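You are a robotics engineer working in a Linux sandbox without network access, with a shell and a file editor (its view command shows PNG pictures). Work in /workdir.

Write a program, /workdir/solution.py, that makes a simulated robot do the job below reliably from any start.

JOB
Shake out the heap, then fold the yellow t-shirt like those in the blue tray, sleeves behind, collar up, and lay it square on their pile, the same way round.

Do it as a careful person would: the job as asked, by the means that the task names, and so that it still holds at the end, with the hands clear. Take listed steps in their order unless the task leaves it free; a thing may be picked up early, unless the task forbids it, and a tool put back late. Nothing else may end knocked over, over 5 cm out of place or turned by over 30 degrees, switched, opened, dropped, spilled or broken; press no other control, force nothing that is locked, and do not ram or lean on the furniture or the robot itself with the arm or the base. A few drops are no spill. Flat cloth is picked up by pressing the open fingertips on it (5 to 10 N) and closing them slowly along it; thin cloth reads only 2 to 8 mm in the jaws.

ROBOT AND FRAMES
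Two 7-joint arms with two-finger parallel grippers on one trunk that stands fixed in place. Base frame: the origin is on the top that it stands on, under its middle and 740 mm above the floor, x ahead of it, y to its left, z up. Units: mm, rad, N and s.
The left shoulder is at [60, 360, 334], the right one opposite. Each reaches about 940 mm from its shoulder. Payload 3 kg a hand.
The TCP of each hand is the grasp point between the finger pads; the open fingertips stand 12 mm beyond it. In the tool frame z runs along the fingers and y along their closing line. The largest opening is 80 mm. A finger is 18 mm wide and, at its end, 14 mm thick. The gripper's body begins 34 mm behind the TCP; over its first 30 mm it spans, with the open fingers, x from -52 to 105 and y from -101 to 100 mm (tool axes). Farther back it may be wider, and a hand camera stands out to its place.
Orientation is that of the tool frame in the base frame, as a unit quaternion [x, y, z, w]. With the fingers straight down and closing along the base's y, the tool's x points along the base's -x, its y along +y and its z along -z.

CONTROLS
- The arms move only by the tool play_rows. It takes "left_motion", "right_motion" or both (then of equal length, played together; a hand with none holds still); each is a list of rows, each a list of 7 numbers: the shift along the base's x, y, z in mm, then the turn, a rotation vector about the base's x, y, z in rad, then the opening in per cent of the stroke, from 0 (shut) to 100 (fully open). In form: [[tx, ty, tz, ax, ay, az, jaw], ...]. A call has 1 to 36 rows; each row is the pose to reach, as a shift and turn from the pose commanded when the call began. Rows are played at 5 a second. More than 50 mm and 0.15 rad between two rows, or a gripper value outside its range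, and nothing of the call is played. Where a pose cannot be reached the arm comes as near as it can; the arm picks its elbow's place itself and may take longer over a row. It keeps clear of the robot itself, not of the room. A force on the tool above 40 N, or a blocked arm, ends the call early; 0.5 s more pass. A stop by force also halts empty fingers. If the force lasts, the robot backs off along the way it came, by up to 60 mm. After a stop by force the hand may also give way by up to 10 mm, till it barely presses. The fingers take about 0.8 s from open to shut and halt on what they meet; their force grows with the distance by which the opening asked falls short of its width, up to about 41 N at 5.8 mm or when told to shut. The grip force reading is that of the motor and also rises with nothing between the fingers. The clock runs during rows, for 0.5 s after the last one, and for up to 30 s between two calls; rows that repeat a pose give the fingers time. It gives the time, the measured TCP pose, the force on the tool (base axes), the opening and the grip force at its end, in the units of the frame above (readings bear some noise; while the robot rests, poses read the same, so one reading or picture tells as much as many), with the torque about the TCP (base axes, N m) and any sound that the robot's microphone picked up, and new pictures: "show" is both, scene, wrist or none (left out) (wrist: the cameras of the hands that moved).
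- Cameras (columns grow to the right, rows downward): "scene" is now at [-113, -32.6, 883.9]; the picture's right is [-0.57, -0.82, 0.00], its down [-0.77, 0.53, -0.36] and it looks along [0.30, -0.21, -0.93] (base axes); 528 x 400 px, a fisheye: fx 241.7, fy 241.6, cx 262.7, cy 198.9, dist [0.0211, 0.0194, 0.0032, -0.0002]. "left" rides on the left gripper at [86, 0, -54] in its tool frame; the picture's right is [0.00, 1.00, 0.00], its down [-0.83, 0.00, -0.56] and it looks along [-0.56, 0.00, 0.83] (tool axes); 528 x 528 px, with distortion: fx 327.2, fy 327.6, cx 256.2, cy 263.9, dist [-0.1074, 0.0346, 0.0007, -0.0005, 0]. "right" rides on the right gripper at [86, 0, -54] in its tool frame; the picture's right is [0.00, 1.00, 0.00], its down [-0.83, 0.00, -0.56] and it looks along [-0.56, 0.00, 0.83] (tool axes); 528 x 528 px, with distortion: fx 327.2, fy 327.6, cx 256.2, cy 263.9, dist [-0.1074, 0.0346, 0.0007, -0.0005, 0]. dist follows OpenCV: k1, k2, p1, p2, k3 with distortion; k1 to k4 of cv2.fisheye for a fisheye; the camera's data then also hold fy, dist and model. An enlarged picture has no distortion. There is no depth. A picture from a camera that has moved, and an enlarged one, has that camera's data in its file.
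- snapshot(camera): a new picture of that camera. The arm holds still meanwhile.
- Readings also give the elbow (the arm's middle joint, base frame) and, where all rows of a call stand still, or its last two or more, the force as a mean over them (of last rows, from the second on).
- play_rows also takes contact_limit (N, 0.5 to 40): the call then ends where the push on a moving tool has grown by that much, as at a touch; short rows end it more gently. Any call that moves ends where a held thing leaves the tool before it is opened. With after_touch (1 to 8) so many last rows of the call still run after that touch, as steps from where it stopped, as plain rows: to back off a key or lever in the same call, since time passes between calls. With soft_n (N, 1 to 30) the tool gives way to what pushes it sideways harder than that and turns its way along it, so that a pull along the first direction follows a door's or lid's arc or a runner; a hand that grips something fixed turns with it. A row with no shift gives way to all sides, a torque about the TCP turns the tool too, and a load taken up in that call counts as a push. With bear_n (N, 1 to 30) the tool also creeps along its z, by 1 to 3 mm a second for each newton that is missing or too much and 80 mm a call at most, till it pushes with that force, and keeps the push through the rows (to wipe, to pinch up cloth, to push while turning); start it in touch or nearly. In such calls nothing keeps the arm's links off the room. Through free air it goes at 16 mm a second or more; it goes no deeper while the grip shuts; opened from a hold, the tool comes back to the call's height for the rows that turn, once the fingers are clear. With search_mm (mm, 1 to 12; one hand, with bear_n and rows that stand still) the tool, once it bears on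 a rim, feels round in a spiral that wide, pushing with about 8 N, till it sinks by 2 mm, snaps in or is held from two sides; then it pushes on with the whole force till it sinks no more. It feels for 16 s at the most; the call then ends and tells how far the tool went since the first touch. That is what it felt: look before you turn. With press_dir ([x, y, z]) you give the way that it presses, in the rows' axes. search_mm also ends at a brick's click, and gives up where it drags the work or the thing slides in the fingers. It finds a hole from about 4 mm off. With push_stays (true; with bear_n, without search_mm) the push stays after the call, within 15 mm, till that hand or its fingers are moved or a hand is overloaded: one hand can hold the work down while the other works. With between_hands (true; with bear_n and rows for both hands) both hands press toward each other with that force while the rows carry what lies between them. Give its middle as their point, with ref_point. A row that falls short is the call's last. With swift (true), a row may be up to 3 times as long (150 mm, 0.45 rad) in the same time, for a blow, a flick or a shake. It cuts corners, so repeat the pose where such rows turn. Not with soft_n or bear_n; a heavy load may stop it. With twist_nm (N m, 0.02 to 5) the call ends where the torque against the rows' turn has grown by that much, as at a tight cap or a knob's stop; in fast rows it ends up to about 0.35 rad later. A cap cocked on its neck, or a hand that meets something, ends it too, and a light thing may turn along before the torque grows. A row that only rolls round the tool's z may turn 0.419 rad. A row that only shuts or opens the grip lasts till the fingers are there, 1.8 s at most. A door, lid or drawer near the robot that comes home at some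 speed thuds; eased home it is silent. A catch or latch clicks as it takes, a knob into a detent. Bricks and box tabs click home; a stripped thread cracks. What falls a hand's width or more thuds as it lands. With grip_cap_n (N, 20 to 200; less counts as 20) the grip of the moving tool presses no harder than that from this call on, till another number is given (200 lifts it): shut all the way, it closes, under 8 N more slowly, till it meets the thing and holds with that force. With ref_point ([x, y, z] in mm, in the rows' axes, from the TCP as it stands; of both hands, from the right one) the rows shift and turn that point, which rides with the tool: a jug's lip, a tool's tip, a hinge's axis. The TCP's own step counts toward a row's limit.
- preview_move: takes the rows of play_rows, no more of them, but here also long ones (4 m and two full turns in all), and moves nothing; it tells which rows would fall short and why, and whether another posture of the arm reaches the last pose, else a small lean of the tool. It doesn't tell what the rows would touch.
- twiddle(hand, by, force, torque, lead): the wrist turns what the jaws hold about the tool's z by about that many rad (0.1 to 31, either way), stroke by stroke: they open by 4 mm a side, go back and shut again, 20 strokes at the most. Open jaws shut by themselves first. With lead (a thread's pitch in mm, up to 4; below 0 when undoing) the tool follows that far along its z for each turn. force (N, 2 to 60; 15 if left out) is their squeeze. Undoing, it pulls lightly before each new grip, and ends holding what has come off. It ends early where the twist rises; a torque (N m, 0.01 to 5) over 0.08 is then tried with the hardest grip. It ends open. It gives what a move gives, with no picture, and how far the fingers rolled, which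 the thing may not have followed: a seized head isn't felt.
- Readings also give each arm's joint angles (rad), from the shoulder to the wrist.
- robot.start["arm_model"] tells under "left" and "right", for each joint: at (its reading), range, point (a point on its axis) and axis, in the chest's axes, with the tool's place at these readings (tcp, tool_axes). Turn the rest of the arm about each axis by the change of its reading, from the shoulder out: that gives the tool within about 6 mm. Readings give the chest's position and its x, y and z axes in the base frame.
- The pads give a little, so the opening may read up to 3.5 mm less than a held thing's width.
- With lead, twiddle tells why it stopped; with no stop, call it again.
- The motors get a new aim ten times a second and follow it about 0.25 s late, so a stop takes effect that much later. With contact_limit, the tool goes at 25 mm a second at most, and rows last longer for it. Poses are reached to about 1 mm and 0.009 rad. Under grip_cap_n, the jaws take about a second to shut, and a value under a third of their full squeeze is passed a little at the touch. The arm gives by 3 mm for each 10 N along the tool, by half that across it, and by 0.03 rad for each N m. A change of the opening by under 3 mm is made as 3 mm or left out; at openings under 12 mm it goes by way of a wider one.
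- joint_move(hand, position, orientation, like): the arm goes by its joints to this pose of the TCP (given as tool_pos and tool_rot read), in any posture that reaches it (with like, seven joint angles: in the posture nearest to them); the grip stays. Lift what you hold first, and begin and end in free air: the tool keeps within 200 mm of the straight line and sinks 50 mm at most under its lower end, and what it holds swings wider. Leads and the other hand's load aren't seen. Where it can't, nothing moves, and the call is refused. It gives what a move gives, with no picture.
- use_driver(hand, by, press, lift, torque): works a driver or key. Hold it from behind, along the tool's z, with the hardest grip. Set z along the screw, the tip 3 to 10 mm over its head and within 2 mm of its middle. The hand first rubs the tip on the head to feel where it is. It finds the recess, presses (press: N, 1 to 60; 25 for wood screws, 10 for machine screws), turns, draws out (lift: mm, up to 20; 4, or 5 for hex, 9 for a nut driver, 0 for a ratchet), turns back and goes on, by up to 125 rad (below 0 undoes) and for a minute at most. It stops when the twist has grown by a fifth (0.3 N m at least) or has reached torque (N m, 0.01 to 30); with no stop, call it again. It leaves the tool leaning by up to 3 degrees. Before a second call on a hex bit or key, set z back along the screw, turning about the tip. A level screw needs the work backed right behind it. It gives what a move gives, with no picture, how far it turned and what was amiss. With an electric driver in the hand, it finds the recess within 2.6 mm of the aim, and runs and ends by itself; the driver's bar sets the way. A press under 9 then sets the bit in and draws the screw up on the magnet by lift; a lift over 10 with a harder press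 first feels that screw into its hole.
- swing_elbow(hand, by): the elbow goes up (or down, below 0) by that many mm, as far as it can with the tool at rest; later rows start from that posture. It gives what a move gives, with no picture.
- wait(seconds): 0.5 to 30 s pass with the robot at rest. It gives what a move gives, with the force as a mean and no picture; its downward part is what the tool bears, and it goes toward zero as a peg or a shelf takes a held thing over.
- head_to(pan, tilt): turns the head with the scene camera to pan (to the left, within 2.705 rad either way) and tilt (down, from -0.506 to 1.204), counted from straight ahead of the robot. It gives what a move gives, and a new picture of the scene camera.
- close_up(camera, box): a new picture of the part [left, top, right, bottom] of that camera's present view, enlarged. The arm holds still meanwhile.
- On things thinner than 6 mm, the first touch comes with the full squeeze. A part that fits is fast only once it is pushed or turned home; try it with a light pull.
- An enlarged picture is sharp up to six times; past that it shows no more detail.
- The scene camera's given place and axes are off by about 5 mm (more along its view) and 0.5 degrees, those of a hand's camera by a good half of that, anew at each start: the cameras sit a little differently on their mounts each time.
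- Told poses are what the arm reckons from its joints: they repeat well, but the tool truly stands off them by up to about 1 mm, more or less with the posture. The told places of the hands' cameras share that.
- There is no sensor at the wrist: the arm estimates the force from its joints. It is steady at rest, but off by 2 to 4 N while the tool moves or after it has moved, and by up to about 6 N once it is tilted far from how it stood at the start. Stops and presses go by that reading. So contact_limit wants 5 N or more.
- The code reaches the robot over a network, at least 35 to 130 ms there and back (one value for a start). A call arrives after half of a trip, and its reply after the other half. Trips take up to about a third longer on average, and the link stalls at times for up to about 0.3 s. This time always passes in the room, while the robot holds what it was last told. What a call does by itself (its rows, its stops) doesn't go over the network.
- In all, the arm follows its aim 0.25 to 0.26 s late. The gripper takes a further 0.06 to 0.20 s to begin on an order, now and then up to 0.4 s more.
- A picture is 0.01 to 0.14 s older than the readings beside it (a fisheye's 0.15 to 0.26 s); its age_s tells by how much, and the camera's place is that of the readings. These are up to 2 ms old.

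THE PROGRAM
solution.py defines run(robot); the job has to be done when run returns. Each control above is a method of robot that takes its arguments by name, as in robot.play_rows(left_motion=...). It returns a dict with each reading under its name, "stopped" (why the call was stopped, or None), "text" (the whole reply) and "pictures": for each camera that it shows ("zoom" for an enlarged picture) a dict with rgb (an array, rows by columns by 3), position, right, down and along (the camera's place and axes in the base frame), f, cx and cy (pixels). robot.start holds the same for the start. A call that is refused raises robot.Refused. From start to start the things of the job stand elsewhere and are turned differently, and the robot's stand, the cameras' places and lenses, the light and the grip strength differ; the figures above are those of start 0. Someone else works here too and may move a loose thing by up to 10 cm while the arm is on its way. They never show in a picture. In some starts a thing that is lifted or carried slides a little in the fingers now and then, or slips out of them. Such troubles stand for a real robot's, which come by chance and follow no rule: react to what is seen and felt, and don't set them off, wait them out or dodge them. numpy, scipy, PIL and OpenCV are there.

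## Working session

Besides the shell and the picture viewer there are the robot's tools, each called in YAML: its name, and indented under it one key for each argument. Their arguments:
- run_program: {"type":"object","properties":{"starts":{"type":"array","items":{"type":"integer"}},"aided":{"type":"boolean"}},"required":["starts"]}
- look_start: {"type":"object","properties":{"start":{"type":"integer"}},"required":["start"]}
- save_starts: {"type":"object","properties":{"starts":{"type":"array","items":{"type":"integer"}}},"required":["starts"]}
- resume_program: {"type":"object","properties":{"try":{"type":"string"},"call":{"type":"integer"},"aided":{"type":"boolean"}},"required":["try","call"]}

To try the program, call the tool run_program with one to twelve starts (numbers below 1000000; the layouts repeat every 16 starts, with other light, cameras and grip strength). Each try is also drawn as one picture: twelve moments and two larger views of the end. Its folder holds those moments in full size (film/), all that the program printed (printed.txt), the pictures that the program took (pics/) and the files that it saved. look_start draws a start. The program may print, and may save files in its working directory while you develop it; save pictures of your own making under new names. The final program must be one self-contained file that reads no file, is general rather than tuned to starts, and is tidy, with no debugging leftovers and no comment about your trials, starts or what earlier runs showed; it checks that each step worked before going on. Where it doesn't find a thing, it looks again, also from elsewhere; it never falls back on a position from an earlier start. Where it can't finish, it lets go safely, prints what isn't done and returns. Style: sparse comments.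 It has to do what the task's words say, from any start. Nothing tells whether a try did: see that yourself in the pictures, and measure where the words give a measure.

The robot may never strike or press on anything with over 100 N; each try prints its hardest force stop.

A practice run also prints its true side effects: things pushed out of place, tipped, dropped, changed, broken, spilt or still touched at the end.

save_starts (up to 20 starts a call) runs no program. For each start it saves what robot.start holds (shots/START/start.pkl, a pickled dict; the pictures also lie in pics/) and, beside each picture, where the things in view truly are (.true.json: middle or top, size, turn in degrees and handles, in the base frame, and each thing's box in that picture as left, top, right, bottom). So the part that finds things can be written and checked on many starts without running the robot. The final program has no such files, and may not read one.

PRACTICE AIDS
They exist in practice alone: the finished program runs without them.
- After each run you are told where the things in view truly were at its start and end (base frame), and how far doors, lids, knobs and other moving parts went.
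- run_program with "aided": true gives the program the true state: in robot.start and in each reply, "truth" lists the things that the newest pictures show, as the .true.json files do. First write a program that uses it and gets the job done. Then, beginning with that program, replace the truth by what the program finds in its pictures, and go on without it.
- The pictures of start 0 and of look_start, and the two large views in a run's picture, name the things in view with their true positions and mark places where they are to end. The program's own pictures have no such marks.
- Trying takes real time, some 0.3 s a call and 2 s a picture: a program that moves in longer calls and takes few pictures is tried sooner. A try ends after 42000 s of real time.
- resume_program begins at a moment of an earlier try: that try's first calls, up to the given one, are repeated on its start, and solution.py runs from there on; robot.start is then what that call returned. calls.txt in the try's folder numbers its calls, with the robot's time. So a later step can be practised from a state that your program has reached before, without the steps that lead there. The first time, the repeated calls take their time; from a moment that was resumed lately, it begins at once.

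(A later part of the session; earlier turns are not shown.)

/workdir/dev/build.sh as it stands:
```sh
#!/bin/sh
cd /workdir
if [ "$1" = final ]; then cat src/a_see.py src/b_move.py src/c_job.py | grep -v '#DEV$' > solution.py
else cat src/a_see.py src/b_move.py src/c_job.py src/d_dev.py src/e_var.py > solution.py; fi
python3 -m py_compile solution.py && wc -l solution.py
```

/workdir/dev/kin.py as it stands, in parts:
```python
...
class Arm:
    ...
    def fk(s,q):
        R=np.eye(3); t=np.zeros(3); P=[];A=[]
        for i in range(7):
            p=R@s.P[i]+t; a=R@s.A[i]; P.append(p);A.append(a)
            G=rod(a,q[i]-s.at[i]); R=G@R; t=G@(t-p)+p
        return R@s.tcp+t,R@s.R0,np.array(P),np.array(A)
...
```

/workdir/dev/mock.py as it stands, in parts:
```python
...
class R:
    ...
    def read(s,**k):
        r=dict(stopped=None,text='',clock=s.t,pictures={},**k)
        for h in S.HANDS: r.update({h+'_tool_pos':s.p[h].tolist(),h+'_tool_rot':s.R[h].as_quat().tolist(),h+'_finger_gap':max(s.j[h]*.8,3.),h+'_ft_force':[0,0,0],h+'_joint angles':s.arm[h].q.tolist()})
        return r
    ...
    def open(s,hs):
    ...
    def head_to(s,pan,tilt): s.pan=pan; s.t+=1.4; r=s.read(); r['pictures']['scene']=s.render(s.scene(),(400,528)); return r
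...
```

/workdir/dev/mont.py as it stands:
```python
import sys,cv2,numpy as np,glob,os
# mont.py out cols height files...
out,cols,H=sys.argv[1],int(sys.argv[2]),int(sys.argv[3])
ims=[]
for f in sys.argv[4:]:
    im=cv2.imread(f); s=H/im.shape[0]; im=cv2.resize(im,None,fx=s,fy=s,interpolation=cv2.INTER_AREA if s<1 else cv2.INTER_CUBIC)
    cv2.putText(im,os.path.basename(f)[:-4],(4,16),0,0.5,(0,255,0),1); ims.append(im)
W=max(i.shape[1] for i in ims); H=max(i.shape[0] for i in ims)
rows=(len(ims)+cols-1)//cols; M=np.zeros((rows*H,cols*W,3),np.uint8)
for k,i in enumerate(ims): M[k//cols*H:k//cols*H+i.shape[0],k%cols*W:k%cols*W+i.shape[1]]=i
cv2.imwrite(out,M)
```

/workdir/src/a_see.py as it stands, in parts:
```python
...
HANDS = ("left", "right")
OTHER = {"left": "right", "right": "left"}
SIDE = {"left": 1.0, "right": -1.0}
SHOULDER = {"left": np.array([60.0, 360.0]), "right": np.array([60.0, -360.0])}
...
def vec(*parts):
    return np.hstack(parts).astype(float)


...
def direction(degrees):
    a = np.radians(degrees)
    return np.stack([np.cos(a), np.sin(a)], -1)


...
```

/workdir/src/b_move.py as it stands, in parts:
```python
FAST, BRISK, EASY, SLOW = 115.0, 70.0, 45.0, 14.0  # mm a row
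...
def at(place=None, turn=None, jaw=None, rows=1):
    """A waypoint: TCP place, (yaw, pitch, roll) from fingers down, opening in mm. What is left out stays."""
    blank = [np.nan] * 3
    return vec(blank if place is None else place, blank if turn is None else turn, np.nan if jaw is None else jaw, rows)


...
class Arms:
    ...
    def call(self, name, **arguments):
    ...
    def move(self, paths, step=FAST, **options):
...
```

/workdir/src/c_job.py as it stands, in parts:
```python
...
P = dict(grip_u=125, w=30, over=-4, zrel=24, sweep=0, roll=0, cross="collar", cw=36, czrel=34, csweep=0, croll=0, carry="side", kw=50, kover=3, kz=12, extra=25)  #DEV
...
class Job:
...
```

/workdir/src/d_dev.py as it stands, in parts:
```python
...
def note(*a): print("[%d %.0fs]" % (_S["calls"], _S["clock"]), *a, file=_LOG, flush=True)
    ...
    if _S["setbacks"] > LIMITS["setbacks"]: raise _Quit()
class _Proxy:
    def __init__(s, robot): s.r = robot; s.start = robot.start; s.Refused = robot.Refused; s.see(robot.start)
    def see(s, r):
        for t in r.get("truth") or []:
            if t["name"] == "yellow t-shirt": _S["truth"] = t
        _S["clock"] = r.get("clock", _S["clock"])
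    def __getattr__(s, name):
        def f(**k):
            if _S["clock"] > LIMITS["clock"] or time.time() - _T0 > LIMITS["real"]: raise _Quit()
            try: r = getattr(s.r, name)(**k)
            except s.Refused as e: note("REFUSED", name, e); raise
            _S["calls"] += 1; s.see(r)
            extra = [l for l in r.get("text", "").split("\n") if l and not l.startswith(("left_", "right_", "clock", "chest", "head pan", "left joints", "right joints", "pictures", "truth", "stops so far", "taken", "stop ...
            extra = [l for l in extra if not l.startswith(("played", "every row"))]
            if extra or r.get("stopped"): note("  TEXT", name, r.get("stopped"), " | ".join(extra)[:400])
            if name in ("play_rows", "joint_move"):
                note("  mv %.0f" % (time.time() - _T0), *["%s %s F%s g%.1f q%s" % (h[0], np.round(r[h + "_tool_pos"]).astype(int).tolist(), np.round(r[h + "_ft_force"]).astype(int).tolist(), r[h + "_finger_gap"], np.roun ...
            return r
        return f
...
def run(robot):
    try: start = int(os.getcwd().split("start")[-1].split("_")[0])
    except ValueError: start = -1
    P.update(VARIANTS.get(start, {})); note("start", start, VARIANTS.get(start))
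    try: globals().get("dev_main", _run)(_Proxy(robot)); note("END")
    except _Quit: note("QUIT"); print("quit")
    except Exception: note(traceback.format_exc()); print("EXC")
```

View /workdir/view/m.png

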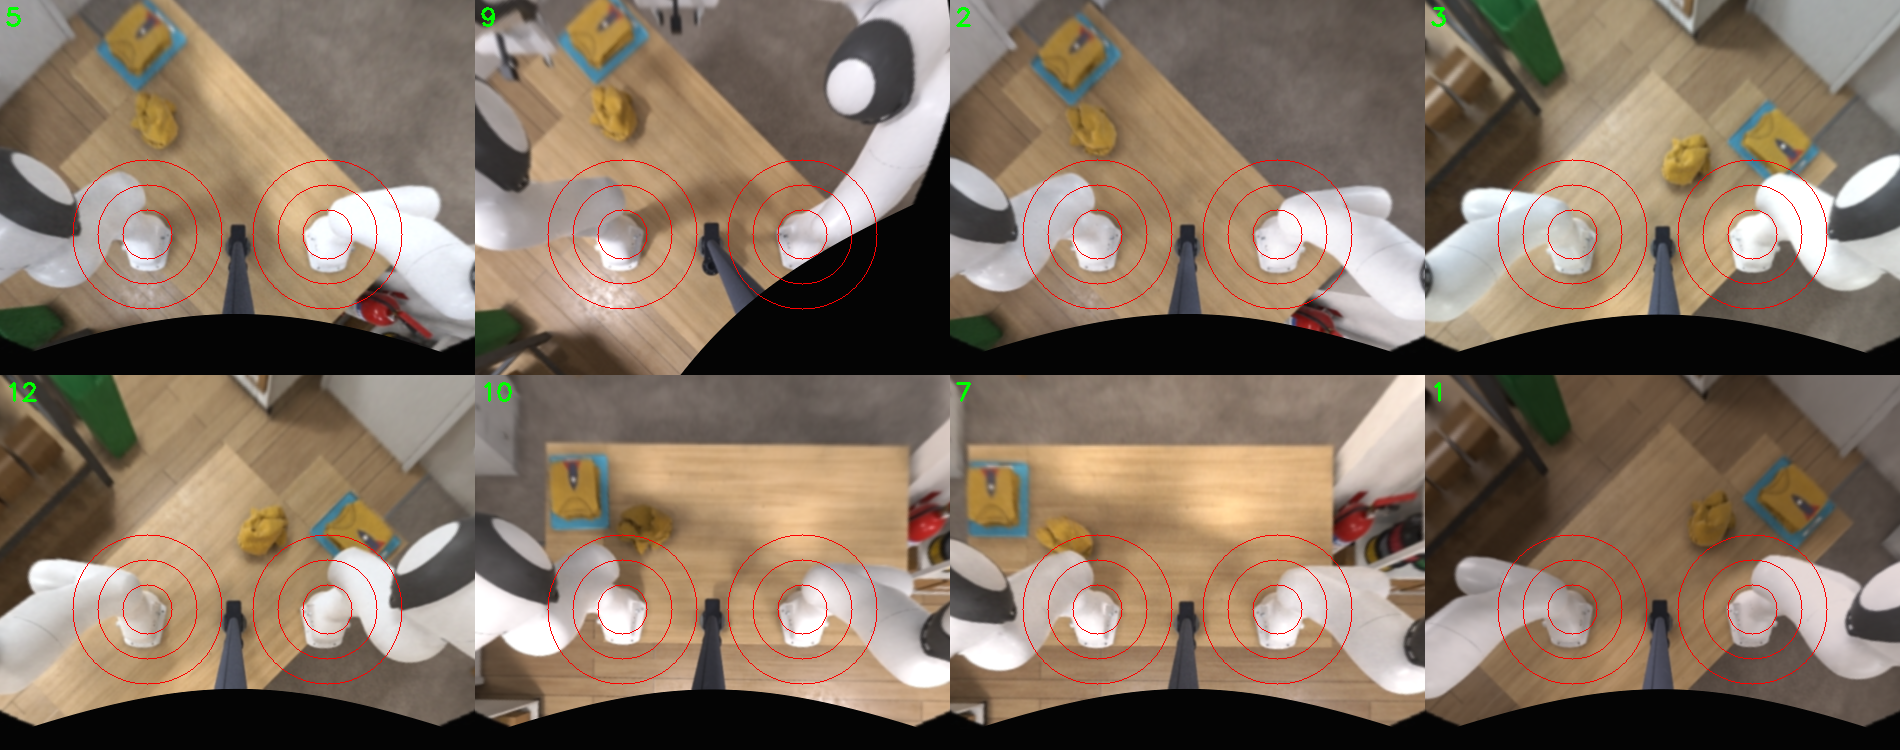

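```bash
cd /workdir; cat > dev/elb.py <<'E'
import sys,re,glob,numpy as np; sys.path.insert(0,'dev')
from kin import Arm
A={'l':Arm('left'),'r':Arm('right')}; B={'l':[60,360],'r':[60,-360]}
thr=float(sys.argv[1])
for f in sys.argv[2:]:
    print('==',f); 
    for l in open(f):
        if ' mv ' not in l: continue
        for h,p,q in re.findall(r'([lr]) (\[[^\]]*\]) F\[[^\]]*\] g\S+ q(\[[^\]]*\])',l):
            if h!='r': continue
            q=np.array(eval(q)); x,X,P,_=A[h].fk(q); e=P[3][:2]-B[h]
            w1,w2=(-e[0]-e[1])/2**.5,-e[1]
            if max(w1,w2)>thr: print(l.split(']')[0],h,p,q.tolist(),'elbow',P[3].round().astype(int).tolist(),'w135 %d w90 %d'%(w1,w2))
E
python3 dev/elb.py 110 runs/008_start5/log.txt runs/008_start7/log.txt | cut -c1-150
```

```text
== runs/008_start5/log.txt
[1 2s r [345, -590, 420] [0.2, -0.8, -0.6, 2.4, -0.4, 1.4, -0.3] elbow [-107, -441, 603] w135 175 w90 81
[3 5s r [399, -370, 290] [0.5, -0.7, -0.6, 2.7, -0.4, 1.1, -0.5] elbow [-51, -474, 620] w135 158 w90 113
[5 7s r [400, -370, 290] [0.5, -0.7, -0.6, 2.7, -0.4, 1.1, -0.5] elbow [-51, -474, 620] w135 158 w90 113
[7 10s r [400, -370, 290] [0.5, -0.7, -0.6, 2.7, -0.4, 1.1, -0.5] elbow [-51, -474, 620] w135 158 w90 113
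[10 12s r [399, -370, 290] [0.5, -0.7, -0.6, 2.8, -0.4, 1.1, -0.5] elbow [-51, -474, 620] w135 158 w90 113
[12 18s r [581, -239, 340] [1.8, -1.3, -1.6, 2.0, 0.1, 1.2, -1.7] elbow [210, -638, 416] w135 91 w90 278
[14 20s r [464, -164, 387] [1.5, -1.4, -1.4, 2.7, 0.3, 0.5, -1.6] elbow [119, -674, 402] w135 180 w90 314
[17 25s r [447, 44, 388] [2.3, -1.7, -1.3, 2.5, 1.0, -0.1, -2.4] elbow [330, -543, 315] w135 -61 w90 182
[19 27s r [450, -70, 520] [1.2, -0.7, -0.6, 2.4, 0.5, 0.6, -1.1] elbow [48, -518, 620] w135 119 w90 158
[28 40s r [451, -252, 471] [0.9, -0.9, -0.7, 2.5, 0.1, 1.0, -1.1] elbow [-28, -556, 580] w135 200 w90 196
[29 42s r [450, -253, 469] [0.9, -0.9, -0.7, 2.5, 0.1, 1.0, -1.1] elbow [-28, -556, 580] w135 200 w90 196
[30 43s r [580, -240, 340] [1.8, -1.1, -1.7, 2.0, 0.3, 1.3, -1.8] elbow [205, -620, 468] w135 81 w90 260
[32 44s r [484, -165, 343] [1.6, -1.3, -1.5, 2.6, 0.6, 0.6, -2.0] elbow [151, -660, 424] w135 148 w90 300
[35 48s r [505, -34, 315] [2.0, -1.5, -1.6, 2.4, 0.9, 0.4, -2.4] elbow [266, -613, 354] w135 32 w90 252
[37 51s r [450, -211, 480] [0.9, -0.6, -0.5, 2.2, -0.1, 1.4, -1.1] elbow [17, -478, 636] w135 113 w90 117
[38 53s r [450, -211, 481] [0.9, -0.6, -0.5, 2.2, -0.1, 1.4, -1.1] elbow [17, -478, 636] w135 113 w90 117
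[43 61s r [400, -370, 290] [0.6, -0.8, -0.7, 2.7, -0.5, 1.1, -0.4] elbow [-61, -507, 599] w135 189 w90 147
[46 63s r [401, -370, 290] [0.7, -0.8, -0.7, 2.7, -0.5, 1.1, -0.4] elbow [-46, -518, 599] w135 186 w90 158
[49 67s r [400, -370, 290] [0.6, -0.8, -0.7, 2.7, -0.5, 1.1, -0.4] elbow [-61, -507, 599] w135 189 w90 147
[50 68s r [400, -370, 290] [0.6, -0.8, -0.7, 2.7, -0.5, 1.1, -0.4] elbow [-61, -507, 599] w135 189 w90 147
[51 70s r [344, -591, 420] [0.2, -0.8, -0.7, 2.4, -0.5, 1.5, -0.2] elbow [-109, -448, 599] w135 181 w90 88
[53 73s r [400, -370, 289] [0.7, -0.8, -0.7, 2.7, -0.5, 1.1, -0.4] elbow [-46, -518, 599] w135 186 w90 158
[56 75s r [400, -370, 290] [0.7, -0.8, -0.7, 2.7, -0.5, 1.1, -0.4] elbow [-46, -518, 599] w135 186 w90 158
[58 82s r [580, -240, 340] [1.8, -1.4, -1.6, 2.0, -0.0, 1.2, -1.6] elbow [211, -645, 385] w135 94 w90 285
[60 83s r [461, -165, 505] [1.6, -1.5, -1.1, 2.6, 0.2, 0.5, -1.3] elbow [143, -670, 394] w135 161 w90 310
[63 90s r [466, 7, 493] [2.2, -1.6, -1.3, 2.5, 0.2, -0.0, -1.5] elbow [311, -569, 347] w135 -29 w90 209
[65 93s r [450, -70, 520] [1.4, -0.8, -0.8, 2.4, 0.2, 0.6, -0.9] elbow [87, -554, 595] w135 118 w90 194
[74 104s r [450, -226, 480] [1.1, -0.7, -0.7, 2.2, -0.2, 1.4, -1.0] elbow [37, -523, 616] w135 131 w90 162
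[75 106s r [450, -227, 480] [1.1, -0.7, -0.7, 2.2, -0.3, 1.4, -1.0] elbow [37, -523, 616] w135 131 w90 162
[80 115s r [400, -370, 291] [0.8, -0.8, -0.8, 2.7, -0.6, 1.2, -0.3] elbow [-28, -535, 595] w135 185 w90 175
[85 124s r [449, -148, 476] [1.6, -0.7, -0.8, 2.1, -0.4, 1.4, -0.7] elbow [124, -518, 613] w135 66 w90 157
[86 126s r [450, -148, 480] [1.6, -0.7, -0.8, 2.1, -0.4, 1.4, -0.7] elbow [124, -518, 613] w135 66 w90 157
[92 136s r [399, -345, 280] [1.0, -0.9, -0.9, 2.7, -0.7, 1.2, -0.2] elbow [-2, -576, 571] w135 197 w90 216
== runs/008_start7/log.txt
[1 3s r [346, -590, 420] [-0.0, -0.7, -0.5, 2.4, -0.3, 1.4, -0.4] elbow [-88, -400, 622] w135 132 w90 39
[3 6s r [400, -370, 290] [0.4, -0.7, -0.4, 2.8, -0.3, 1.0, -0.6] elbow [-62, -446, 625] w135 146 w90 86
[5 8s r [398, -370, 290] [0.4, -0.7, -0.4, 2.8, -0.3, 1.0, -0.6] elbow [-62, -446, 625] w135 146 w90 86
[7 11s r [400, -371, 290] [0.4, -0.7, -0.4, 2.8, -0.3, 1.0, -0.6] elbow [-62, -446, 625] w135 146 w90 86
[10 13s r [400, -370, 290] [0.4, -0.7, -0.4, 2.8, -0.3, 1.0, -0.6] elbow [-62, -446, 625] w135 146 w90 86
[12 20s r [580, -240, 340] [1.8, -1.1, -1.7, 2.0, 0.3, 1.3, -1.8] elbow [205, -620, 468] w135 81 w90 260
[14 21s r [463, -165, 399] [1.5, -1.2, -1.3, 2.7, 0.7, 0.6, -1.9] elbow [119, -651, 469] w135 164 w90 291
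[17 28s r [464, 7, 389] [2.1, -1.5, -1.4, 2.5, 1.2, 0.2, -2.5] elbow [289, -590, 370] w135 1 w90 230
[19 30s r [450, -70, 520] [1.1, -0.6, -0.5, 2.4, 0.6, 0.7, -1.2] elbow [41, -484, 636] w135 100 w90 123
[28 44s r [450, -244, 471] [0.8, -0.8, -0.6, 2.5, 0.2, 1.0, -1.2] elbow [-32, -521, 603] w135 178 w90 161
[29 46s r [449, -245, 468] [0.8, -0.8, -0.6, 2.5, 0.2, 1.0, -1.2] elbow [-32, -521, 603] w135 178 w90 161
[30 48s r [581, -240, 340] [1.9, -1.0, -1.7, 2.0, 0.4, 1.3, -1.9] elbow [225, -591, 496] w135 46 w90 230
[32 49s r [415, -166, 311] [1.4, -1.1, -1.4, 2.8, 0.8, 0.6, -2.2] elbow [93, -645, 490] w135 178 w90 285
[35 56s r [415, -3, 293] [2.1, -1.5, -1.6, 2.6, 1.3, 0.3, -2.9] elbow [290, -591, 354] w135 0 w90 230
```

```bash
cd /workdir; python3 dev/mont.py view/m.png 4 380 runs/008_start3/pics/002_scene.png runs/008_start3/pics/004_left.png runs/008_start3/pics/008_scene.png runs/008_start7/pics/002_scene.png runs/008_start7/film/03*.png runs/008_start7/film/04*.png runs/008_start5/film/02*.png runs/008_start5/film/04*.png; head -8 runs/008_start3/log.txt | cut -c1-200
```

```text
[0 0s] start 3 {'w': 24, 'over': -4, 'zrel': 34, 'sweep': 0, 'roll': 20, 'cross': 'hem', 'cw': 36, 'czrel': 30, 'csweep': 25, 'croll': 0, 'carry': 'side', 'kw': 50, 'grip_u': 125}
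[1 2s]   mv 5 l [345, 591, 420] F[1, 0, 0] g80.1 q[0.2, -0.8, -0.6, 2.4, -0.4, 1.4, -0.3] r [345, -590, 420] F[1, 0, -1] g80.1 q[-0.5, -0.6, -0.1, 2.4, -0.1, 1.3, -0.6]
[3 5s]   mv 14 l [778, 571, 418] F[-1, 1, 1] g80.1 q[0.2, 0.6, -0.7, 1.2, 0.4, 1.2, -0.2] r [400, -371, 290] F[0, -1, -2] g80.1 q[-0.1, -0.6, 0.1, 2.8, 0.0, 1.0, -0.8]
[5 6s]   mv 19 l [777, 572, 417] F[1, 0, 1] g80.1 q[0.2, 0.6, -0.7, 1.2, 0.4, 1.2, -0.2] r [400, -369, 289] F[1, -1, -1] g80.1 q[-0.1, -0.6, 0.1, 2.8, 0.0, 1.0, -0.9]
[7 8s]   mv 25 l [345, 589, 419] F[2, 1, 0] g80.1 q[0.1, -0.8, -0.6, 2.4, -0.4, 1.4, -0.3] r [345, -590, 421] F[1, 0, -2] g80.1 q[-0.5, -0.6, -0.1, 2.4, -0.1, 1.3, -0.6]
[9 11s]   mv 36 l [773, 592, 417] F[0, 0, 0] g80.1 q[0.2, 0.6, -0.7, 1.2, 0.4, 1.2, -0.2] r [400, -370, 290] F[1, -2, -1] g80.1 q[-0.1, -0.6, 0.1, 2.8, 0.1, 1.0, -0.9]
[11 12s]   mv 40 l [774, 593, 418] F[0, 0, -1] g80.1 q[0.2, 0.6, -0.7, 1.2, 0.4, 1.2, -0.2] r [400, -370, 290] F[1, -1, -2] g80.1 q[-0.1, -0.6, 0.1, 2.8, 0.1, 1.0, -0.9]
[13 13s]   mv 46 l [344, 590, 420] F[2, 0, 1] g80.1 q[0.1, -0.8, -0.6, 2.4, -0.4, 1.4, -0.3] r [345, -590, 420] F[0, 0, -1] g80.1 q[-0.5, -0.6, -0.1, 2.4, -0.1, 1.3, -0.6]
```

View /workdir/view/m.png

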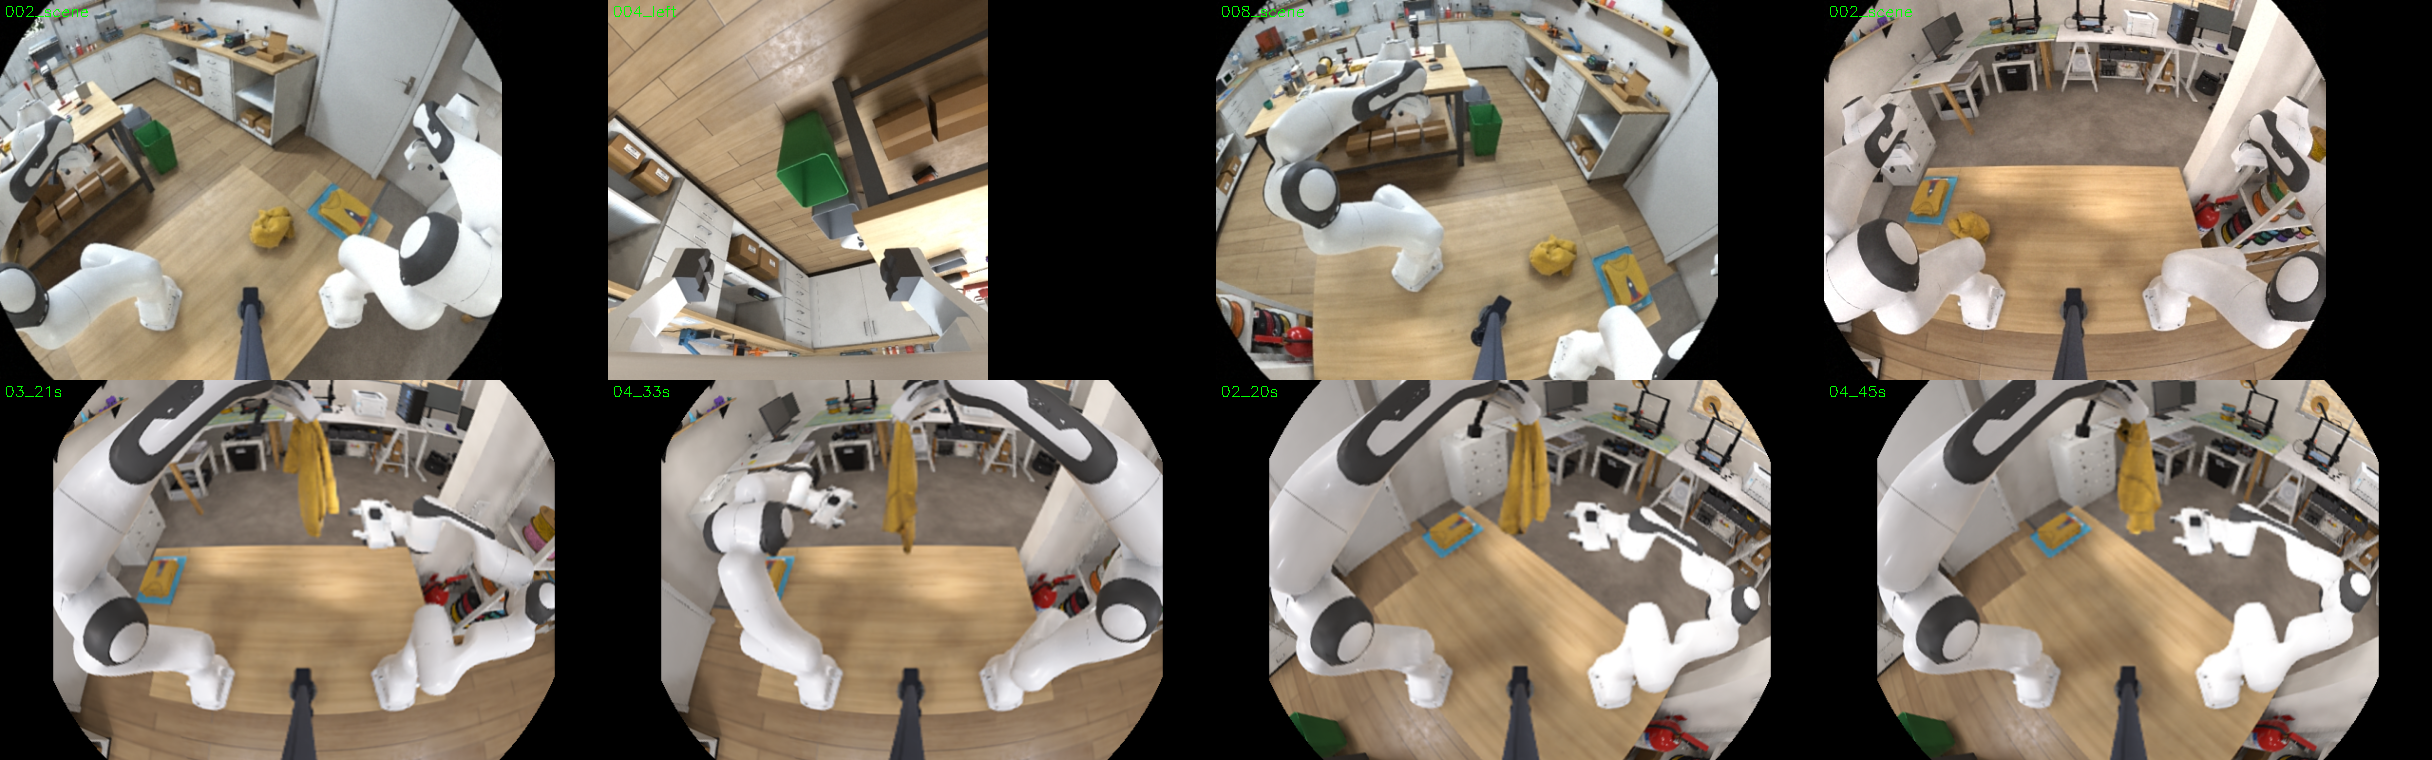

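```bash
cd /workdir; python3 - <<'E'
import re
p='src/d_dev.py'; s=open(p).read()
s=s.replace('''if name in ("play_rows", "joint_move"):''','''if name in ("play_rows", "joint_move", "swing_elbow"):''')
s=s.replace('''"%s %s F%s g%.1f q%s" % (h[0],''','''"%s %s F%s g%.1f q%s e%s" % (h[0],''').replace('''np.round(r[h + "_joint angles"], 1).tolist()) for''','''np.round(r[h + "_joint angles"], 1).tolist(), _elbow(h, r)) for''')
s=s.replace('class _Proxy:','''def _elbow(h, r):
    e = (np.array(r[h + "_elbow"][:2]) - SHOULDER[h]) * [1, SIDE[h]]
    return "(%d,%d)" % ((e[1] - e[0]) / 2**.5, e[1])
class _Proxy:''')
s=s.replace('''    P.update(VARIANTS.get(start, {})); note("start", start, VARIANTS.get(start))''','''    number = int(os.path.basename(os.getcwd())[:3]) if os.path.basename(os.getcwd())[:3].isdigit() else 0
    v = VARIANTS.get("run%d" % number, VARIANTS.get(start, {})); P.update(v); note("start", start, v, time.strftime("%H:%M:%S"))''')
open(p,'w').write(s)
E
cat > src/e_var.py <<'E'
LIMITS = dict(setbacks=1, clock=300, real=5400)
VARIANTS = {1:dict(hx=520,hy=110,yaw=90,sw=0),3:dict(hx=520,hy=110,yaw=70,sw=0),4:dict(hx=560,hy=60,yaw=90,sw=0),8:dict(hx=480,hy=170,yaw=90,sw=0),11:dict(hx=520,hy=110,yaw=90,sw=1),12:dict(hx=540,hy=150,yaw=70,sw=1)}
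def dev_main(robot):
    job=Job(robot); a=job.arms
    def go(tag,paths,step=FAST):
        note(tag)
        try: a.move(paths,step)
        except Setback as e: note("SETBACK",e)
    wait=lambda h: at((520,400*SIDE[h],380),(-30*SIDE[h],0,0),80)
    go("wait",{h:[wait(h)] for h in HANDS})
    robot.head_to(pan=0.0,tilt=0.95)
    for rep in range(2):
        for holder in HANDS:
            c=OTHER[holder]; s=SIDE[c]; H=vec(P["hx"],P["hy"]*SIDE[holder],740); yaw=-P["yaw"]*s
            def pose(back,z,dy,pitch): return at(vec(H[:2]-back*direction(yaw+dy),z),(yaw+dy,pitch,0))
            go("hang "+holder,{holder:[at(H,(45*s,-40,0))],c:[pose(270,340,-25*s,-80)]},90.)
            go("second",{c:[pose(165,340,0,-90)]})
            go("catch",{c:[pose(80,330,0,-102),pose(-4,330,0,-102)]},EASY)
            go("over",{c:[at((H[0]+20,190*s,520),(-70*s,-55,0))],holder:[at((H[0]+20,-170*s,470),(70*s,-40,0))]},90.)
        go("hold",{h:[at((540,215*SIDE[h],480),(-90*SIDE[h],-10,0))] for h in HANDS},BRISK)
        go("laystart",{h:[at((330,150*SIDE[h],428),(-90*SIDE[h],0,25*SIDE[h]*(rep*2-1)))] for h in HANDS},BRISK)
        go("layend",{h:[at((680,150*SIDE[h],130),(-90*SIDE[h],0,0))] for h in HANDS},BRISK)
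        go("wait",{h:[wait(h)] for h in HANDS})
        if P["sw"]:
            for h in HANDS:
                try: note("swing",a.call("swing_elbow",hand=h,by=150)["text"][:160].replace("\n"," | "))
                except Setback as e: note(e)
E
dev/build.sh
```

```text
1123 solution.py
```

run_program:
  starts: [1,3,4,8,11,12]

```text
start 1: the program ran to its end; ended at 49 s after 26 calls; force stops 0; side effects: none; picture: runs/009_start1/film.png
truly, at the start (base frame, mm): yellow t-shirt middle [397.0, -196.0, 31.0], its own corners (two of the hem, then the upper outer ends) [[435.0, -176.0, 2.0], [404.0, -226.0, 1.0], [393.0, -288.0, 1.0], [381.0, -138.0, 1.0]], the middle of its top edge [361.0, -241.0, 22.0], 20% lying open; folded yellow t-shirt middle [479.0, -511.0, 35.0], turned -43.0 degrees; folded yellow t-shirt middle [483.0, -500.0, 14.0], turned -45.0 degrees; shirt tray middle [474.0, -510.0, 6.0], turned -44.0 degrees
truly, at the end (base frame, mm): yellow t-shirt middle [397.0, -196.0, 31.0], its own corners (two of the hem, then the upper outer ends) [[435.0, -176.0, 2.0], [404.0, -226.0, 1.0], [393.0, -288.0, 1.0], [381.0, -138.0, 1.0]], the middle of its top edge [361.0, -241.0, 22.0], 20% lying open; folded yellow t-shirt middle [479.0, -511.0, 35.0], turned -43.0 degrees; folded yellow t-shirt middle [483.0, -500.0, 14.0], turned -45.0 degrees; shirt tray middle [474.0, -510.0, 6.0], turned -44.0 degrees

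start 3: the program ran to its end; ended at 52 s after 26 calls; force stops 0; side effects: none; picture: runs/009_start3/film.png
truly, at the start (base frame, mm): yellow t-shirt middle [345.0, -93.0, 31.0], its own corners (two of the hem, then the upper outer ends) [[388.0, -84.0, 2.0], [344.0, -124.0, 1.0], [316.0, -181.0, 1.0], [346.0, -33.0, 1.0]], the middle of its top edge [298.0, -127.0, 22.0], 20% lying open; folded yellow t-shirt middle [410.0, -444.0, 35.0], turned -44.0 degrees; folded yellow t-shirt middle [414.0, -434.0, 14.0], turned -46.0 degrees; shirt tray middle [405.0, -443.0, 6.0], turned -45.0 degrees
truly, at the end (base frame, mm): yellow t-shirt middle [345.0, -93.0, 31.0], its own corners (two of the hem, then the upper outer ends) [[388.0, -84.0, 2.0], [344.0, -124.0, 1.0], [316.0, -181.0, 1.0], [346.0, -33.0, 1.0]], the middle of its top edge [298.0, -127.0, 22.0], 20% lying open; folded yellow t-shirt middle [410.0, -444.0, 35.0], turned -44.0 degrees; folded yellow t-shirt middle [414.0, -434.0, 14.0], turned -46.0 degrees; shirt tray middle [405.0, -443.0, 6.0], turned -45.0 degrees

start 4: the program ran to its end; ended at 53 s after 26 calls; force stops 0; side effects: none; picture: runs/009_start4/film.png
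truly, at the start (base frame, mm): yellow t-shirt middle [334.0, -119.0, 31.0], its own corners (two of the hem, then the upper outer ends) [[376.0, -107.0, 2.0], [334.0, -150.0, 1.0], [310.0, -208.0, 1.0], [332.0, -58.0, 1.0]], the middle of its top edge [289.0, -155.0, 22.0], 20% lying open; folded yellow t-shirt middle [406.0, -439.0, 35.0], turned -46.0 degrees; folded yellow t-shirt middle [412.0, -430.0, 14.0], turned -48.0 degrees; shirt tray middle [401.0, -437.0, 6.0], turned -47.0 degrees
truly, at the end (base frame, mm): yellow t-shirt middle [334.0, -119.0, 31.0], its own corners (two of the hem, then the upper outer ends) [[376.0, -107.0, 2.0], [334.0, -150.0, 1.0], [310.0, -208.0, 1.0], [332.0, -58.0, 1.0]], the middle of its top edge [289.0, -155.0, 22.0], 20% lying open; folded yellow t-shirt middle [406.0, -439.0, 35.0], turned -46.0 degrees; folded yellow t-shirt middle [412.0, -430.0, 14.0], turned -48.0 degrees; shirt tray middle [401.0, -437.0, 6.0], turned -47.0 degrees

start 8: the program ran to its end; ended at 51 s after 26 calls; force stops 0; side effects: none; picture: runs/009_start8/film.png
truly, at the start (base frame, mm): yellow t-shirt middle [330.0, -91.0, 31.0], its own corners (two of the hem, then the upper outer ends) [[373.0, -86.0, 2.0], [326.0, -122.0, 1.0], [294.0, -176.0, 1.0], [336.0, -31.0, 1.0]], the middle of its top edge [280.0, -121.0, 22.0], 20% lying open; folded yellow t-shirt middle [420.0, -425.0, 35.0], turned -41.0 degrees; folded yellow t-shirt middle [424.0, -411.0, 14.0], turned -44.0 degrees; shirt tray middle [414.0, -424.0, 6.0], turned -42.0 degrees
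truly, at the end (base frame, mm): yellow t-shirt middle [330.0, -91.0, 31.0], its own corners (two of the hem, then the upper outer ends) [[373.0, -86.0, 2.0], [326.0, -122.0, 1.0], [294.0, -176.0, 1.0], [336.0, -31.0, 1.0]], the middle of its top edge [280.0, -121.0, 22.0], 20% lying open; folded yellow t-shirt middle [420.0, -425.0, 35.0], turned -41.0 degrees; folded yellow t-shirt middle [424.0, -411.0, 14.0], turned -44.0 degrees; shirt tray middle [414.0, -424.0, 6.0], turned -42.0 degrees

start 11: the program ran to its end; ended at 54 s after 30 calls; force stops 0; side effects: none; picture: runs/009_start11/film.png
truly, at the start (base frame, mm): yellow t-shirt middle [345.0, -105.0, 31.0], its own corners (two of the hem, then the upper outer ends) [[389.0, -104.0, 2.0], [338.0, -135.0, 1.0], [301.0, -186.0, 1.0], [357.0, -46.0, 1.0]], the middle of its top edge [293.0, -129.0, 22.0], 20% lying open; folded yellow t-shirt middle [392.0, -452.0, 35.0], turned -44.0 degrees; folded yellow t-shirt middle [396.0, -442.0, 14.0], turned -46.0 degrees; shirt tray middle [387.0, -450.0, 6.0], turned -45.0 degrees
truly, at the end (base frame, mm): yellow t-shirt middle [345.0, -105.0, 31.0], its own corners (two of the hem, then the upper outer ends) [[389.0, -104.0, 2.0], [338.0, -135.0, 1.0], [301.0, -186.0, 1.0], [357.0, -46.0, 1.0]], the middle of its top edge [293.0, -129.0, 22.0], 20% lying open; folded yellow t-shirt middle [392.0, -452.0, 35.0], turned -44.0 degrees; folded yellow t-shirt middle [396.0, -442.0, 14.0], turned -46.0 degrees; shirt tray middle [387.0, -450.0, 6.0], turned -45.0 degrees

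start 12: the program ran to its end; ended at 54 s after 30 calls; force stops 0; side effects: none; picture: runs/009_start12/film.png
truly, at the start (base frame, mm): yellow t-shirt middle [362.0, -110.0, 31.0], its own corners (two of the hem, then the upper outer ends) [[405.0, -104.0, 2.0], [358.0, -141.0, 1.0], [327.0, -196.0, 1.0], [367.0, -50.0, 1.0]], the middle of its top edge [312.0, -141.0, 22.0], 20% lying open; folded yellow t-shirt middle [354.0, -483.0, 35.0], turned -43.0 degrees; folded yellow t-shirt middle [358.0, -473.0, 14.0], turned -46.0 degrees; shirt tray middle [349.0, -482.0, 6.0], turned -45.0 degrees
truly, at the end (base frame, mm): yellow t-shirt middle [362.0, -110.0, 31.0], its own corners (two of the hem, then the upper outer ends) [[405.0, -104.0, 2.0], [358.0, -141.0, 1.0], [327.0, -196.0, 1.0], [367.0, -50.0, 1.0]], the middle of its top edge [312.0, -141.0, 22.0], 20% lying open; folded yellow t-shirt middle [354.0, -483.0, 35.0], turned -43.0 degrees; folded yellow t-shirt middle [358.0, -473.0, 14.0], turned -46.0 degrees; shirt tray middle [349.0, -482.0, 6.0], turned -45.0 degrees
```

```bash
cd /workdir; cat > dev/e.py <<'E'
import sys,re
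for f in sys.argv[1:]:
    out=[];tag=''
    for l in open(f):
        l=l.split('] ',1)[1].strip()
        if l.startswith('mv'):
            out.append(tag+':'+' '.join(h+e for h,e in re.findall(r'([lr]) \[[^\]]*\] F\[[^\]]*\] g\S+ q\[[^\]]*\] e(\([^)]*\))',l)))
        elif l.startswith(('start','SETBACK','TEXT','swing','REFUSED')): out.append('\n'+l[:170]+'\n')
        else: tag=l[:6]
    print(' '.join(out))
E
python3 dev/e.py runs/009_start{1,3,4,8,11,12}/log.txt; grep ' mv ' runs/009_start1/log.txt | head -14 | cut -c1-220
```

```text
start 1 {'hx': 520, 'hy': 110, 'yaw': 90, 'sw': 0} 22:03:12
 wait:l(46,49) r(11,5) hang l:l(22,27) r(-182,-32) second:r(-89,-27) catch:r(-173,-92) over:l(65,81) r(50,22) hang r:l(-230,-98) r(4,-19) second:l(-94,-42) catch:l(-191,-151) over:l(90,92) r(28,8) hold:l(5,27) r(-11,-4) laysta:l(66,60) r(46,0) layend:l(-234,-117) r(-207,-58) wait:l(53,58) r(14,5) hang l:l(26,35) r(-184,-34) second:r(-88,-26) catch:r(-175,-93) over:l(72,96) r(50,21) hang r:l(-238,-109) r(6,-18) second:l(-103,-53) catch:l(-190,-159) over:l(92,96) r(27,7) hold:l(7,29) r(-11,-5) laysta:l(199,120) r(183,37) layend:l(-225,-98) r(-197,-39) wait:l(38,42) r(-2,-13)

start 3 {'hx': 520, 'hy': 110, 'yaw': 70, 'sw': 0} 22:03:12
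 wait:l(37,40) r(-1,-13) hang l:l(24,21) r(-79,-7) second:r(-10,0) catch:r(-151,-93) over:l(58,68) r(43,12) hang r:l(-105,-46) r(2,-24) second:l(8,60) catch:l(-160,-147) over:l(82,78) r(21,-2) hold:l(2,20) r(-16,-11) laysta:l(62,48) r(45,-6) layend:l(-229,-107) r(-204,-54) wait:l(44,47) r(8,0) hang l:l(25,28) r(-81,-12) second:r(-7,11) catch:r(-153,-103) over:l(66,81) r(57,33) hang r:l(16,135) r(7,-11) second:l(30,136) catch:l(-135,32) over:l(102,120) r(31,15) hold:l(11,39) r(-9,-1) laysta:l(200,142) r(187,47) layend:l(-233,-114) r(-201,-47) wait:l(50,57) r(3,-4)

start 4 {'hx': 560, 'hy': 60, 'yaw': 90, 'sw': 0} 22:03:11
 wait:l(28,27) r(11,2) hang l:l(-36,-17) r(-186,-6) second:r(-99,-18) catch:r(-174,-72) over:l(11,26) r(11,6) hang r:l(-207,-34) r(-40,-30) second:l(-110,-30) catch:l(-183,-98) over:l(28,32) r(-8,-4) hold:l(-3,9) r(-12,-9) laysta:l(57,29) r(44,-5) layend:l(-220,-89) r(-205,-55) wait:l(29,29) r(10,1) hang l:l(-35,-17) r(-184,-3) second:r(-102,-18) catch:r(-173,-70) over:l(10,26) r(11,4) hang r:l(-206,-33) r(-43,-31) second:l(-105,-28) catch:l(-184,-98) over:l(28,30) r(-9,-6) hold:l(-5,7) r(-13,-10) laysta:l(195,76) r(179,25) layend:l(-209,-64) r(-190,-25) wait:l(14,7) r(-10,-22)

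start 8 {'hx': 480, 'hy': 170, 'yaw': 90, 'sw': 0} 22:03:11
 wait:l(27,26) r(9,1) hang l:l(75,43) r(-174,-50) second:r(-80,-34) catch:r(-181,-113) over:l(96,85) r(86,33) hang r:l(-216,-114) r(46,-11) second:l(-83,-39) catch:l(-186,-161) over:l(124,105) r(60,14) hold:l(2,22) r(-11,-5) laysta:l(62,50) r(47,0) layend:l(-231,-111) r(-207,-59) wait:l(48,51) r(13,5) hang l:l(82,68) r(-176,-54) second:r(-81,-34) catch:r(-182,-116) over:l(111,121) r(90,42) hang r:l(-66,135) r(52,-4) second:l(-16,180) catch:l(-172,61) over:l(140,141) r(63,20) hold:l(12,39) r(-11,-4) laysta:l(198,139) r(186,41) layend:l(-231,-112) r(-198,-41) wait:l(50,56) r(0,-10)

start 11 {'hx': 520, 'hy': 110, 'yaw': 90, 'sw': 1} 22:03:12
 wait:l(36,37) r(0,-11) hang l:l(21,17) r(-170,-13) second:r(-87,-24) catch:r(-171,-80) over:l(59,65) r(37,2) hang r:l(-221,-84) r(-2,-35) second:l(-92,-36) catch:l(-185,-134) over:l(83,77) r(16,-13) hold:l(0,19) r(-20,-17) laysta:l(65,52) r(40,-22) layend:l(-231,-110) r(-198,-41) wait:l(45,49) r(1,-10) 
TEXT swing_elbow None left hand out of reach, approached as far as the arm can: row 1
 wait:l(45,49) 
swing clock: 26.5 | left_tool_pos: [521.2, 400.4, 379.5] | left_tool_rot: [0.258, 0.966, 0.002, 0.005] | left_ft_force: [0.5, 0.1, 0.3] | left_ft_torque: [-0.21, -0.07, 0
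 
TEXT swing_elbow None right hand out of reach, approached as far as the arm can: row 1
 wait:r(1,-10) 
swing clock: 27.4 | left_tool_pos: [521.2, 400.4, 379.5] | left_tool_rot: [0.258, 0.966, 0.002, 0.005] | left_ft_force: [0.4, 0.2, 0.2] | left_ft_torque: [-0.21, -0.08, 0
 hang l:l(22,26) r(-169,-15) second:r(-86,-22) catch:r(-171,-80) over:l(66,82) r(37,1) hang r:l(-232,-102) r(-1,-34) second:l(-99,-46) catch:l(-190,-152) over:l(91,94) r(16,-12) hold:l(5,27) r(-19,-17) laysta:l(197,119) r(171,0) layend:l(-223,-96) r(-183,-11) wait:l(38,39) r(-19,-36) 
TEXT swing_elbow None left hand out of reach, approached as far as the arm can: row 1
 wait:l(38,39) 
swing clock: 53.1 | left_tool_pos: [520.3, 399.7, 379.9] | left_tool_rot: [0.257, 0.966, -0.001, -0.001] | left_ft_force: [1.7, 0.3, 0.4] | left_ft_torque: [-0.14, 0.06, 
 
TEXT swing_elbow None right hand out of reach, approached as far as the arm can: row 1
 wait:r(-19,-36) 
swing clock: 54.0 | left_tool_pos: [520.2, 399.7, 380.0] | left_tool_rot: [0.256, 0.967, -0.001, -0.001] | left_ft_force: [1.7, 0.4, 0.4] | left_ft_torque: [-0.15, 0.06, 


start 12 {'hx': 540, 'hy': 150, 'yaw': 70, 'sw': 1} 22:03:11
 wait:l(38,39) r(-5,-18) hang l:l(18,21) r(-97,-17) second:r(-46,-24) catch:r(-179,-105) over:l(35,48) r(32,15) hang r:l(-118,-51) r(1,-15) second:l(-38,-1) catch:l(-184,-159) over:l(60,65) r(9,0) hold:l(2,21) r(-13,-7) laysta:l(63,48) r(46,-4) layend:l(-229,-106) r(-205,-56) wait:l(44,46) r(12,2) 
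TEXT swing_elbow None left hand out of reach, approached as far as the arm can: row 1
 wait:l(43,47) 
swing clock: 27.4 | left_tool_pos: [519.1, 399.0, 379.5] | left_tool_rot: [0.259, 0.966, 0.002, 0.001] | left_ft_force: [0.9, -1.5, 0.2] | left_ft_torque: [0.16, 0.25, -0
 
TEXT swing_elbow None right hand out of reach, approached as far as the arm can: row 1
 wait:r(10,2) 
swing clock: 28.3 | left_tool_pos: [519.1, 399.0, 379.5] | left_tool_rot: [0.259, 0.966, 0.002, 0.001] | left_ft_force: [0.8, -1.5, 0.2] | left_ft_torque: [0.16, 0.24, -0
 hang l:l(24,33) r(-104,-28) second:r(-43,-16) catch:r(-180,-125) over:l(44,66) r(43,34) hang r:l(-135,-75) r(10,0) second:l(-35,13) catch:l(-186,-180) over:l(66,76) r(19,16) hold:l(5,26) r(-7,2) laysta:l(199,118) r(189,65) layend:l(-223,-95) r(-205,-56) wait:l(36,36) r(12,4) 
TEXT swing_elbow None left hand out of reach, approached as far as the arm can: row 1
 wait:l(34,34) 
swing clock: 52.7 | left_tool_pos: [519.7, 399.2, 379.9] | left_tool_rot: [0.258, 0.966, -0.002, -0.001] | left_ft_force: [-0.5, -0.8, -1.7] | left_ft_torque: [0.19, 0.01
 
TEXT swing_elbow None right hand out of reach, approached as far as the arm can: row 1
 wait:r(12,3) 
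swing clock: 53.6 | left_tool_pos: [519.7, 399.2, 379.9] | left_tool_rot: [0.258, 0.966, -0.002, -0.001] | left_ft_force: [-0.5, -0.8, -1.7] | left_ft_torque: [0.2, 0.0, 

[1 2s]   mv 4 l [519, 401, 380] F[0, -1, 0] g79.9 q[0.4, -0.3, -0.5, 2.3, -0.2, 1.2, -0.5] e(46,49) r [520, -399, 380] F[0, -4, -1] g79.9 q[-0.0, -0.3, -0.1, 2.3, -0.0, 1.2, -0.6] e(11,5)
[3 6s]   mv 15 l [521, 109, 740] F[-2, 1, 0] g79.9 q[0.7, -0.3, -0.2, 1.6, 0.1, 1.2, -0.3] e(22,27) r [634, -135, 340] F[-1, 0, -3] g79.9 q[0.2, 0.5, -0.3, 1.6, 1.3, 1.9, -2.3] e(-182,-32)
[4 7s]   mv 19 r [521, -55, 340] F[-1, 0, -2] g79.9 q[0.4, 0.1, -0.2, 2.4, 1.8, 1.4, -2.4] e(-89,-27)
[5 9s]   mv 24 r [520, 114, 330] F[0, -1, -2] g79.9 q[0.5, 0.3, 0.0, 2.1, 2.1, 1.4, -2.6] e(-173,-92)
[6 11s]   mv 28 l [540, 169, 470] F[0, 2, 0] g79.9 q[0.9, -0.4, -0.6, 2.3, 0.4, 0.8, -1.1] e(65,81) r [540, -190, 519] F[-1, 0, -3] g79.9 q[0.2, -0.4, -0.1, 2.3, 1.0, 1.0, -1.5] e(50,22)
[7 13s]   mv 33 l [635, 135, 341] F[2, 7, 1] g79.9 q[0.7, 0.7, -0.8, 1.6, 1.5, 2.1, -2.3] e(-230,-98) r [520, -110, 741] F[0, -1, -2] g79.9 q[0.1, -0.3, 0.3, 1.6, 0.4, 1.2, -0.4] e(4,-19)
[8 14s]   mv 36 l [518, 55, 339] F[1, 5, 1] g79.9 q[1.1, 0.1, -0.9, 2.4, 1.8, 1.5, -2.4] e(-94,-42)
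[9 15s]   mv 40 l [520, -115, 330] F[0, 7, 2] g79.9 q[1.2, 0.4, -0.7, 2.1, 2.3, 1.6, -2.5] e(-191,-151)
[10 16s]   mv 44 l [541, 191, 520] F[-2, 3, 0] g79.9 q[0.8, -0.5, -0.5, 2.3, 0.7, 0.8, -1.4] e(90,92) r [539, -170, 470] F[-1, 0, -1] g79.9 q[0.2, -0.4, -0.0, 2.2, 0.7, 1.0, -1.3] e(28,8)
[11 19s]   mv 49 l [540, 215, 481] F[1, 0, 0] g79.9 q[0.7, -0.2, -0.4, 2.0, 0.1, 1.4, -1.3] e(5,27) r [540, -214, 480] F[-1, -2, -3] g79.9 q[0.2, -0.2, 0.0, 2.0, 0.2, 1.4, -1.4] e(-11,-4)
[12 21s]   mv 53 l [330, 150, 428] F[1, 2, 0] g79.9 q[0.8, -0.5, -0.2, 2.2, 0.1, 1.7, -1.0] e(66,60) r [331, -150, 428] F[0, -2, -3] g79.9 q[0.3, -0.4, 0.2, 2.2, 0.3, 1.7, -1.1] e(46,0)
[13 23s]   mv 58 l [680, 150, 130] F[0, 1, 2] g79.9 q[0.6, 0.6, -0.3, 1.8, 0.2, 0.8, -1.4] e(-234,-117) r [680, -151, 131] F[1, -2, -2] g79.9 q[0.2, 0.6, 0.1, 1.8, -0.1, 0.8, -1.2] e(-207,-58)
[14 24s]   mv 61 l [520, 400, 380] F[0, 1, 0] g79.9 q[0.5, -0.4, -0.6, 2.3, -0.2, 1.2, -0.4] e(53,58) r [519, -399, 379] F[1, 1, -2] g79.9 q[-0.0, -0.3, -0.1, 2.3, -0.0, 1.2, -0.6] e(14,5)
[15 27s]   mv 70 l [520, 110, 740] F[-2, 1, -1] g79.9 q[0.8, -0.3, -0.3, 1.6, 0.1, 1.2, -0.3] e(26,35) r [634, -134, 340] F[-1, -1, -3] g79.9 q[0.2, 0.5, -0.3, 1.6, 1.3, 1.9, -2.3] e(-184,-34)
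```

```bash
cd /workdir; python3 dev/mont.py view/m.png 3 400 runs/009_start{1,3,12}/pics/002_scene.png
```

```text
(no output)
```

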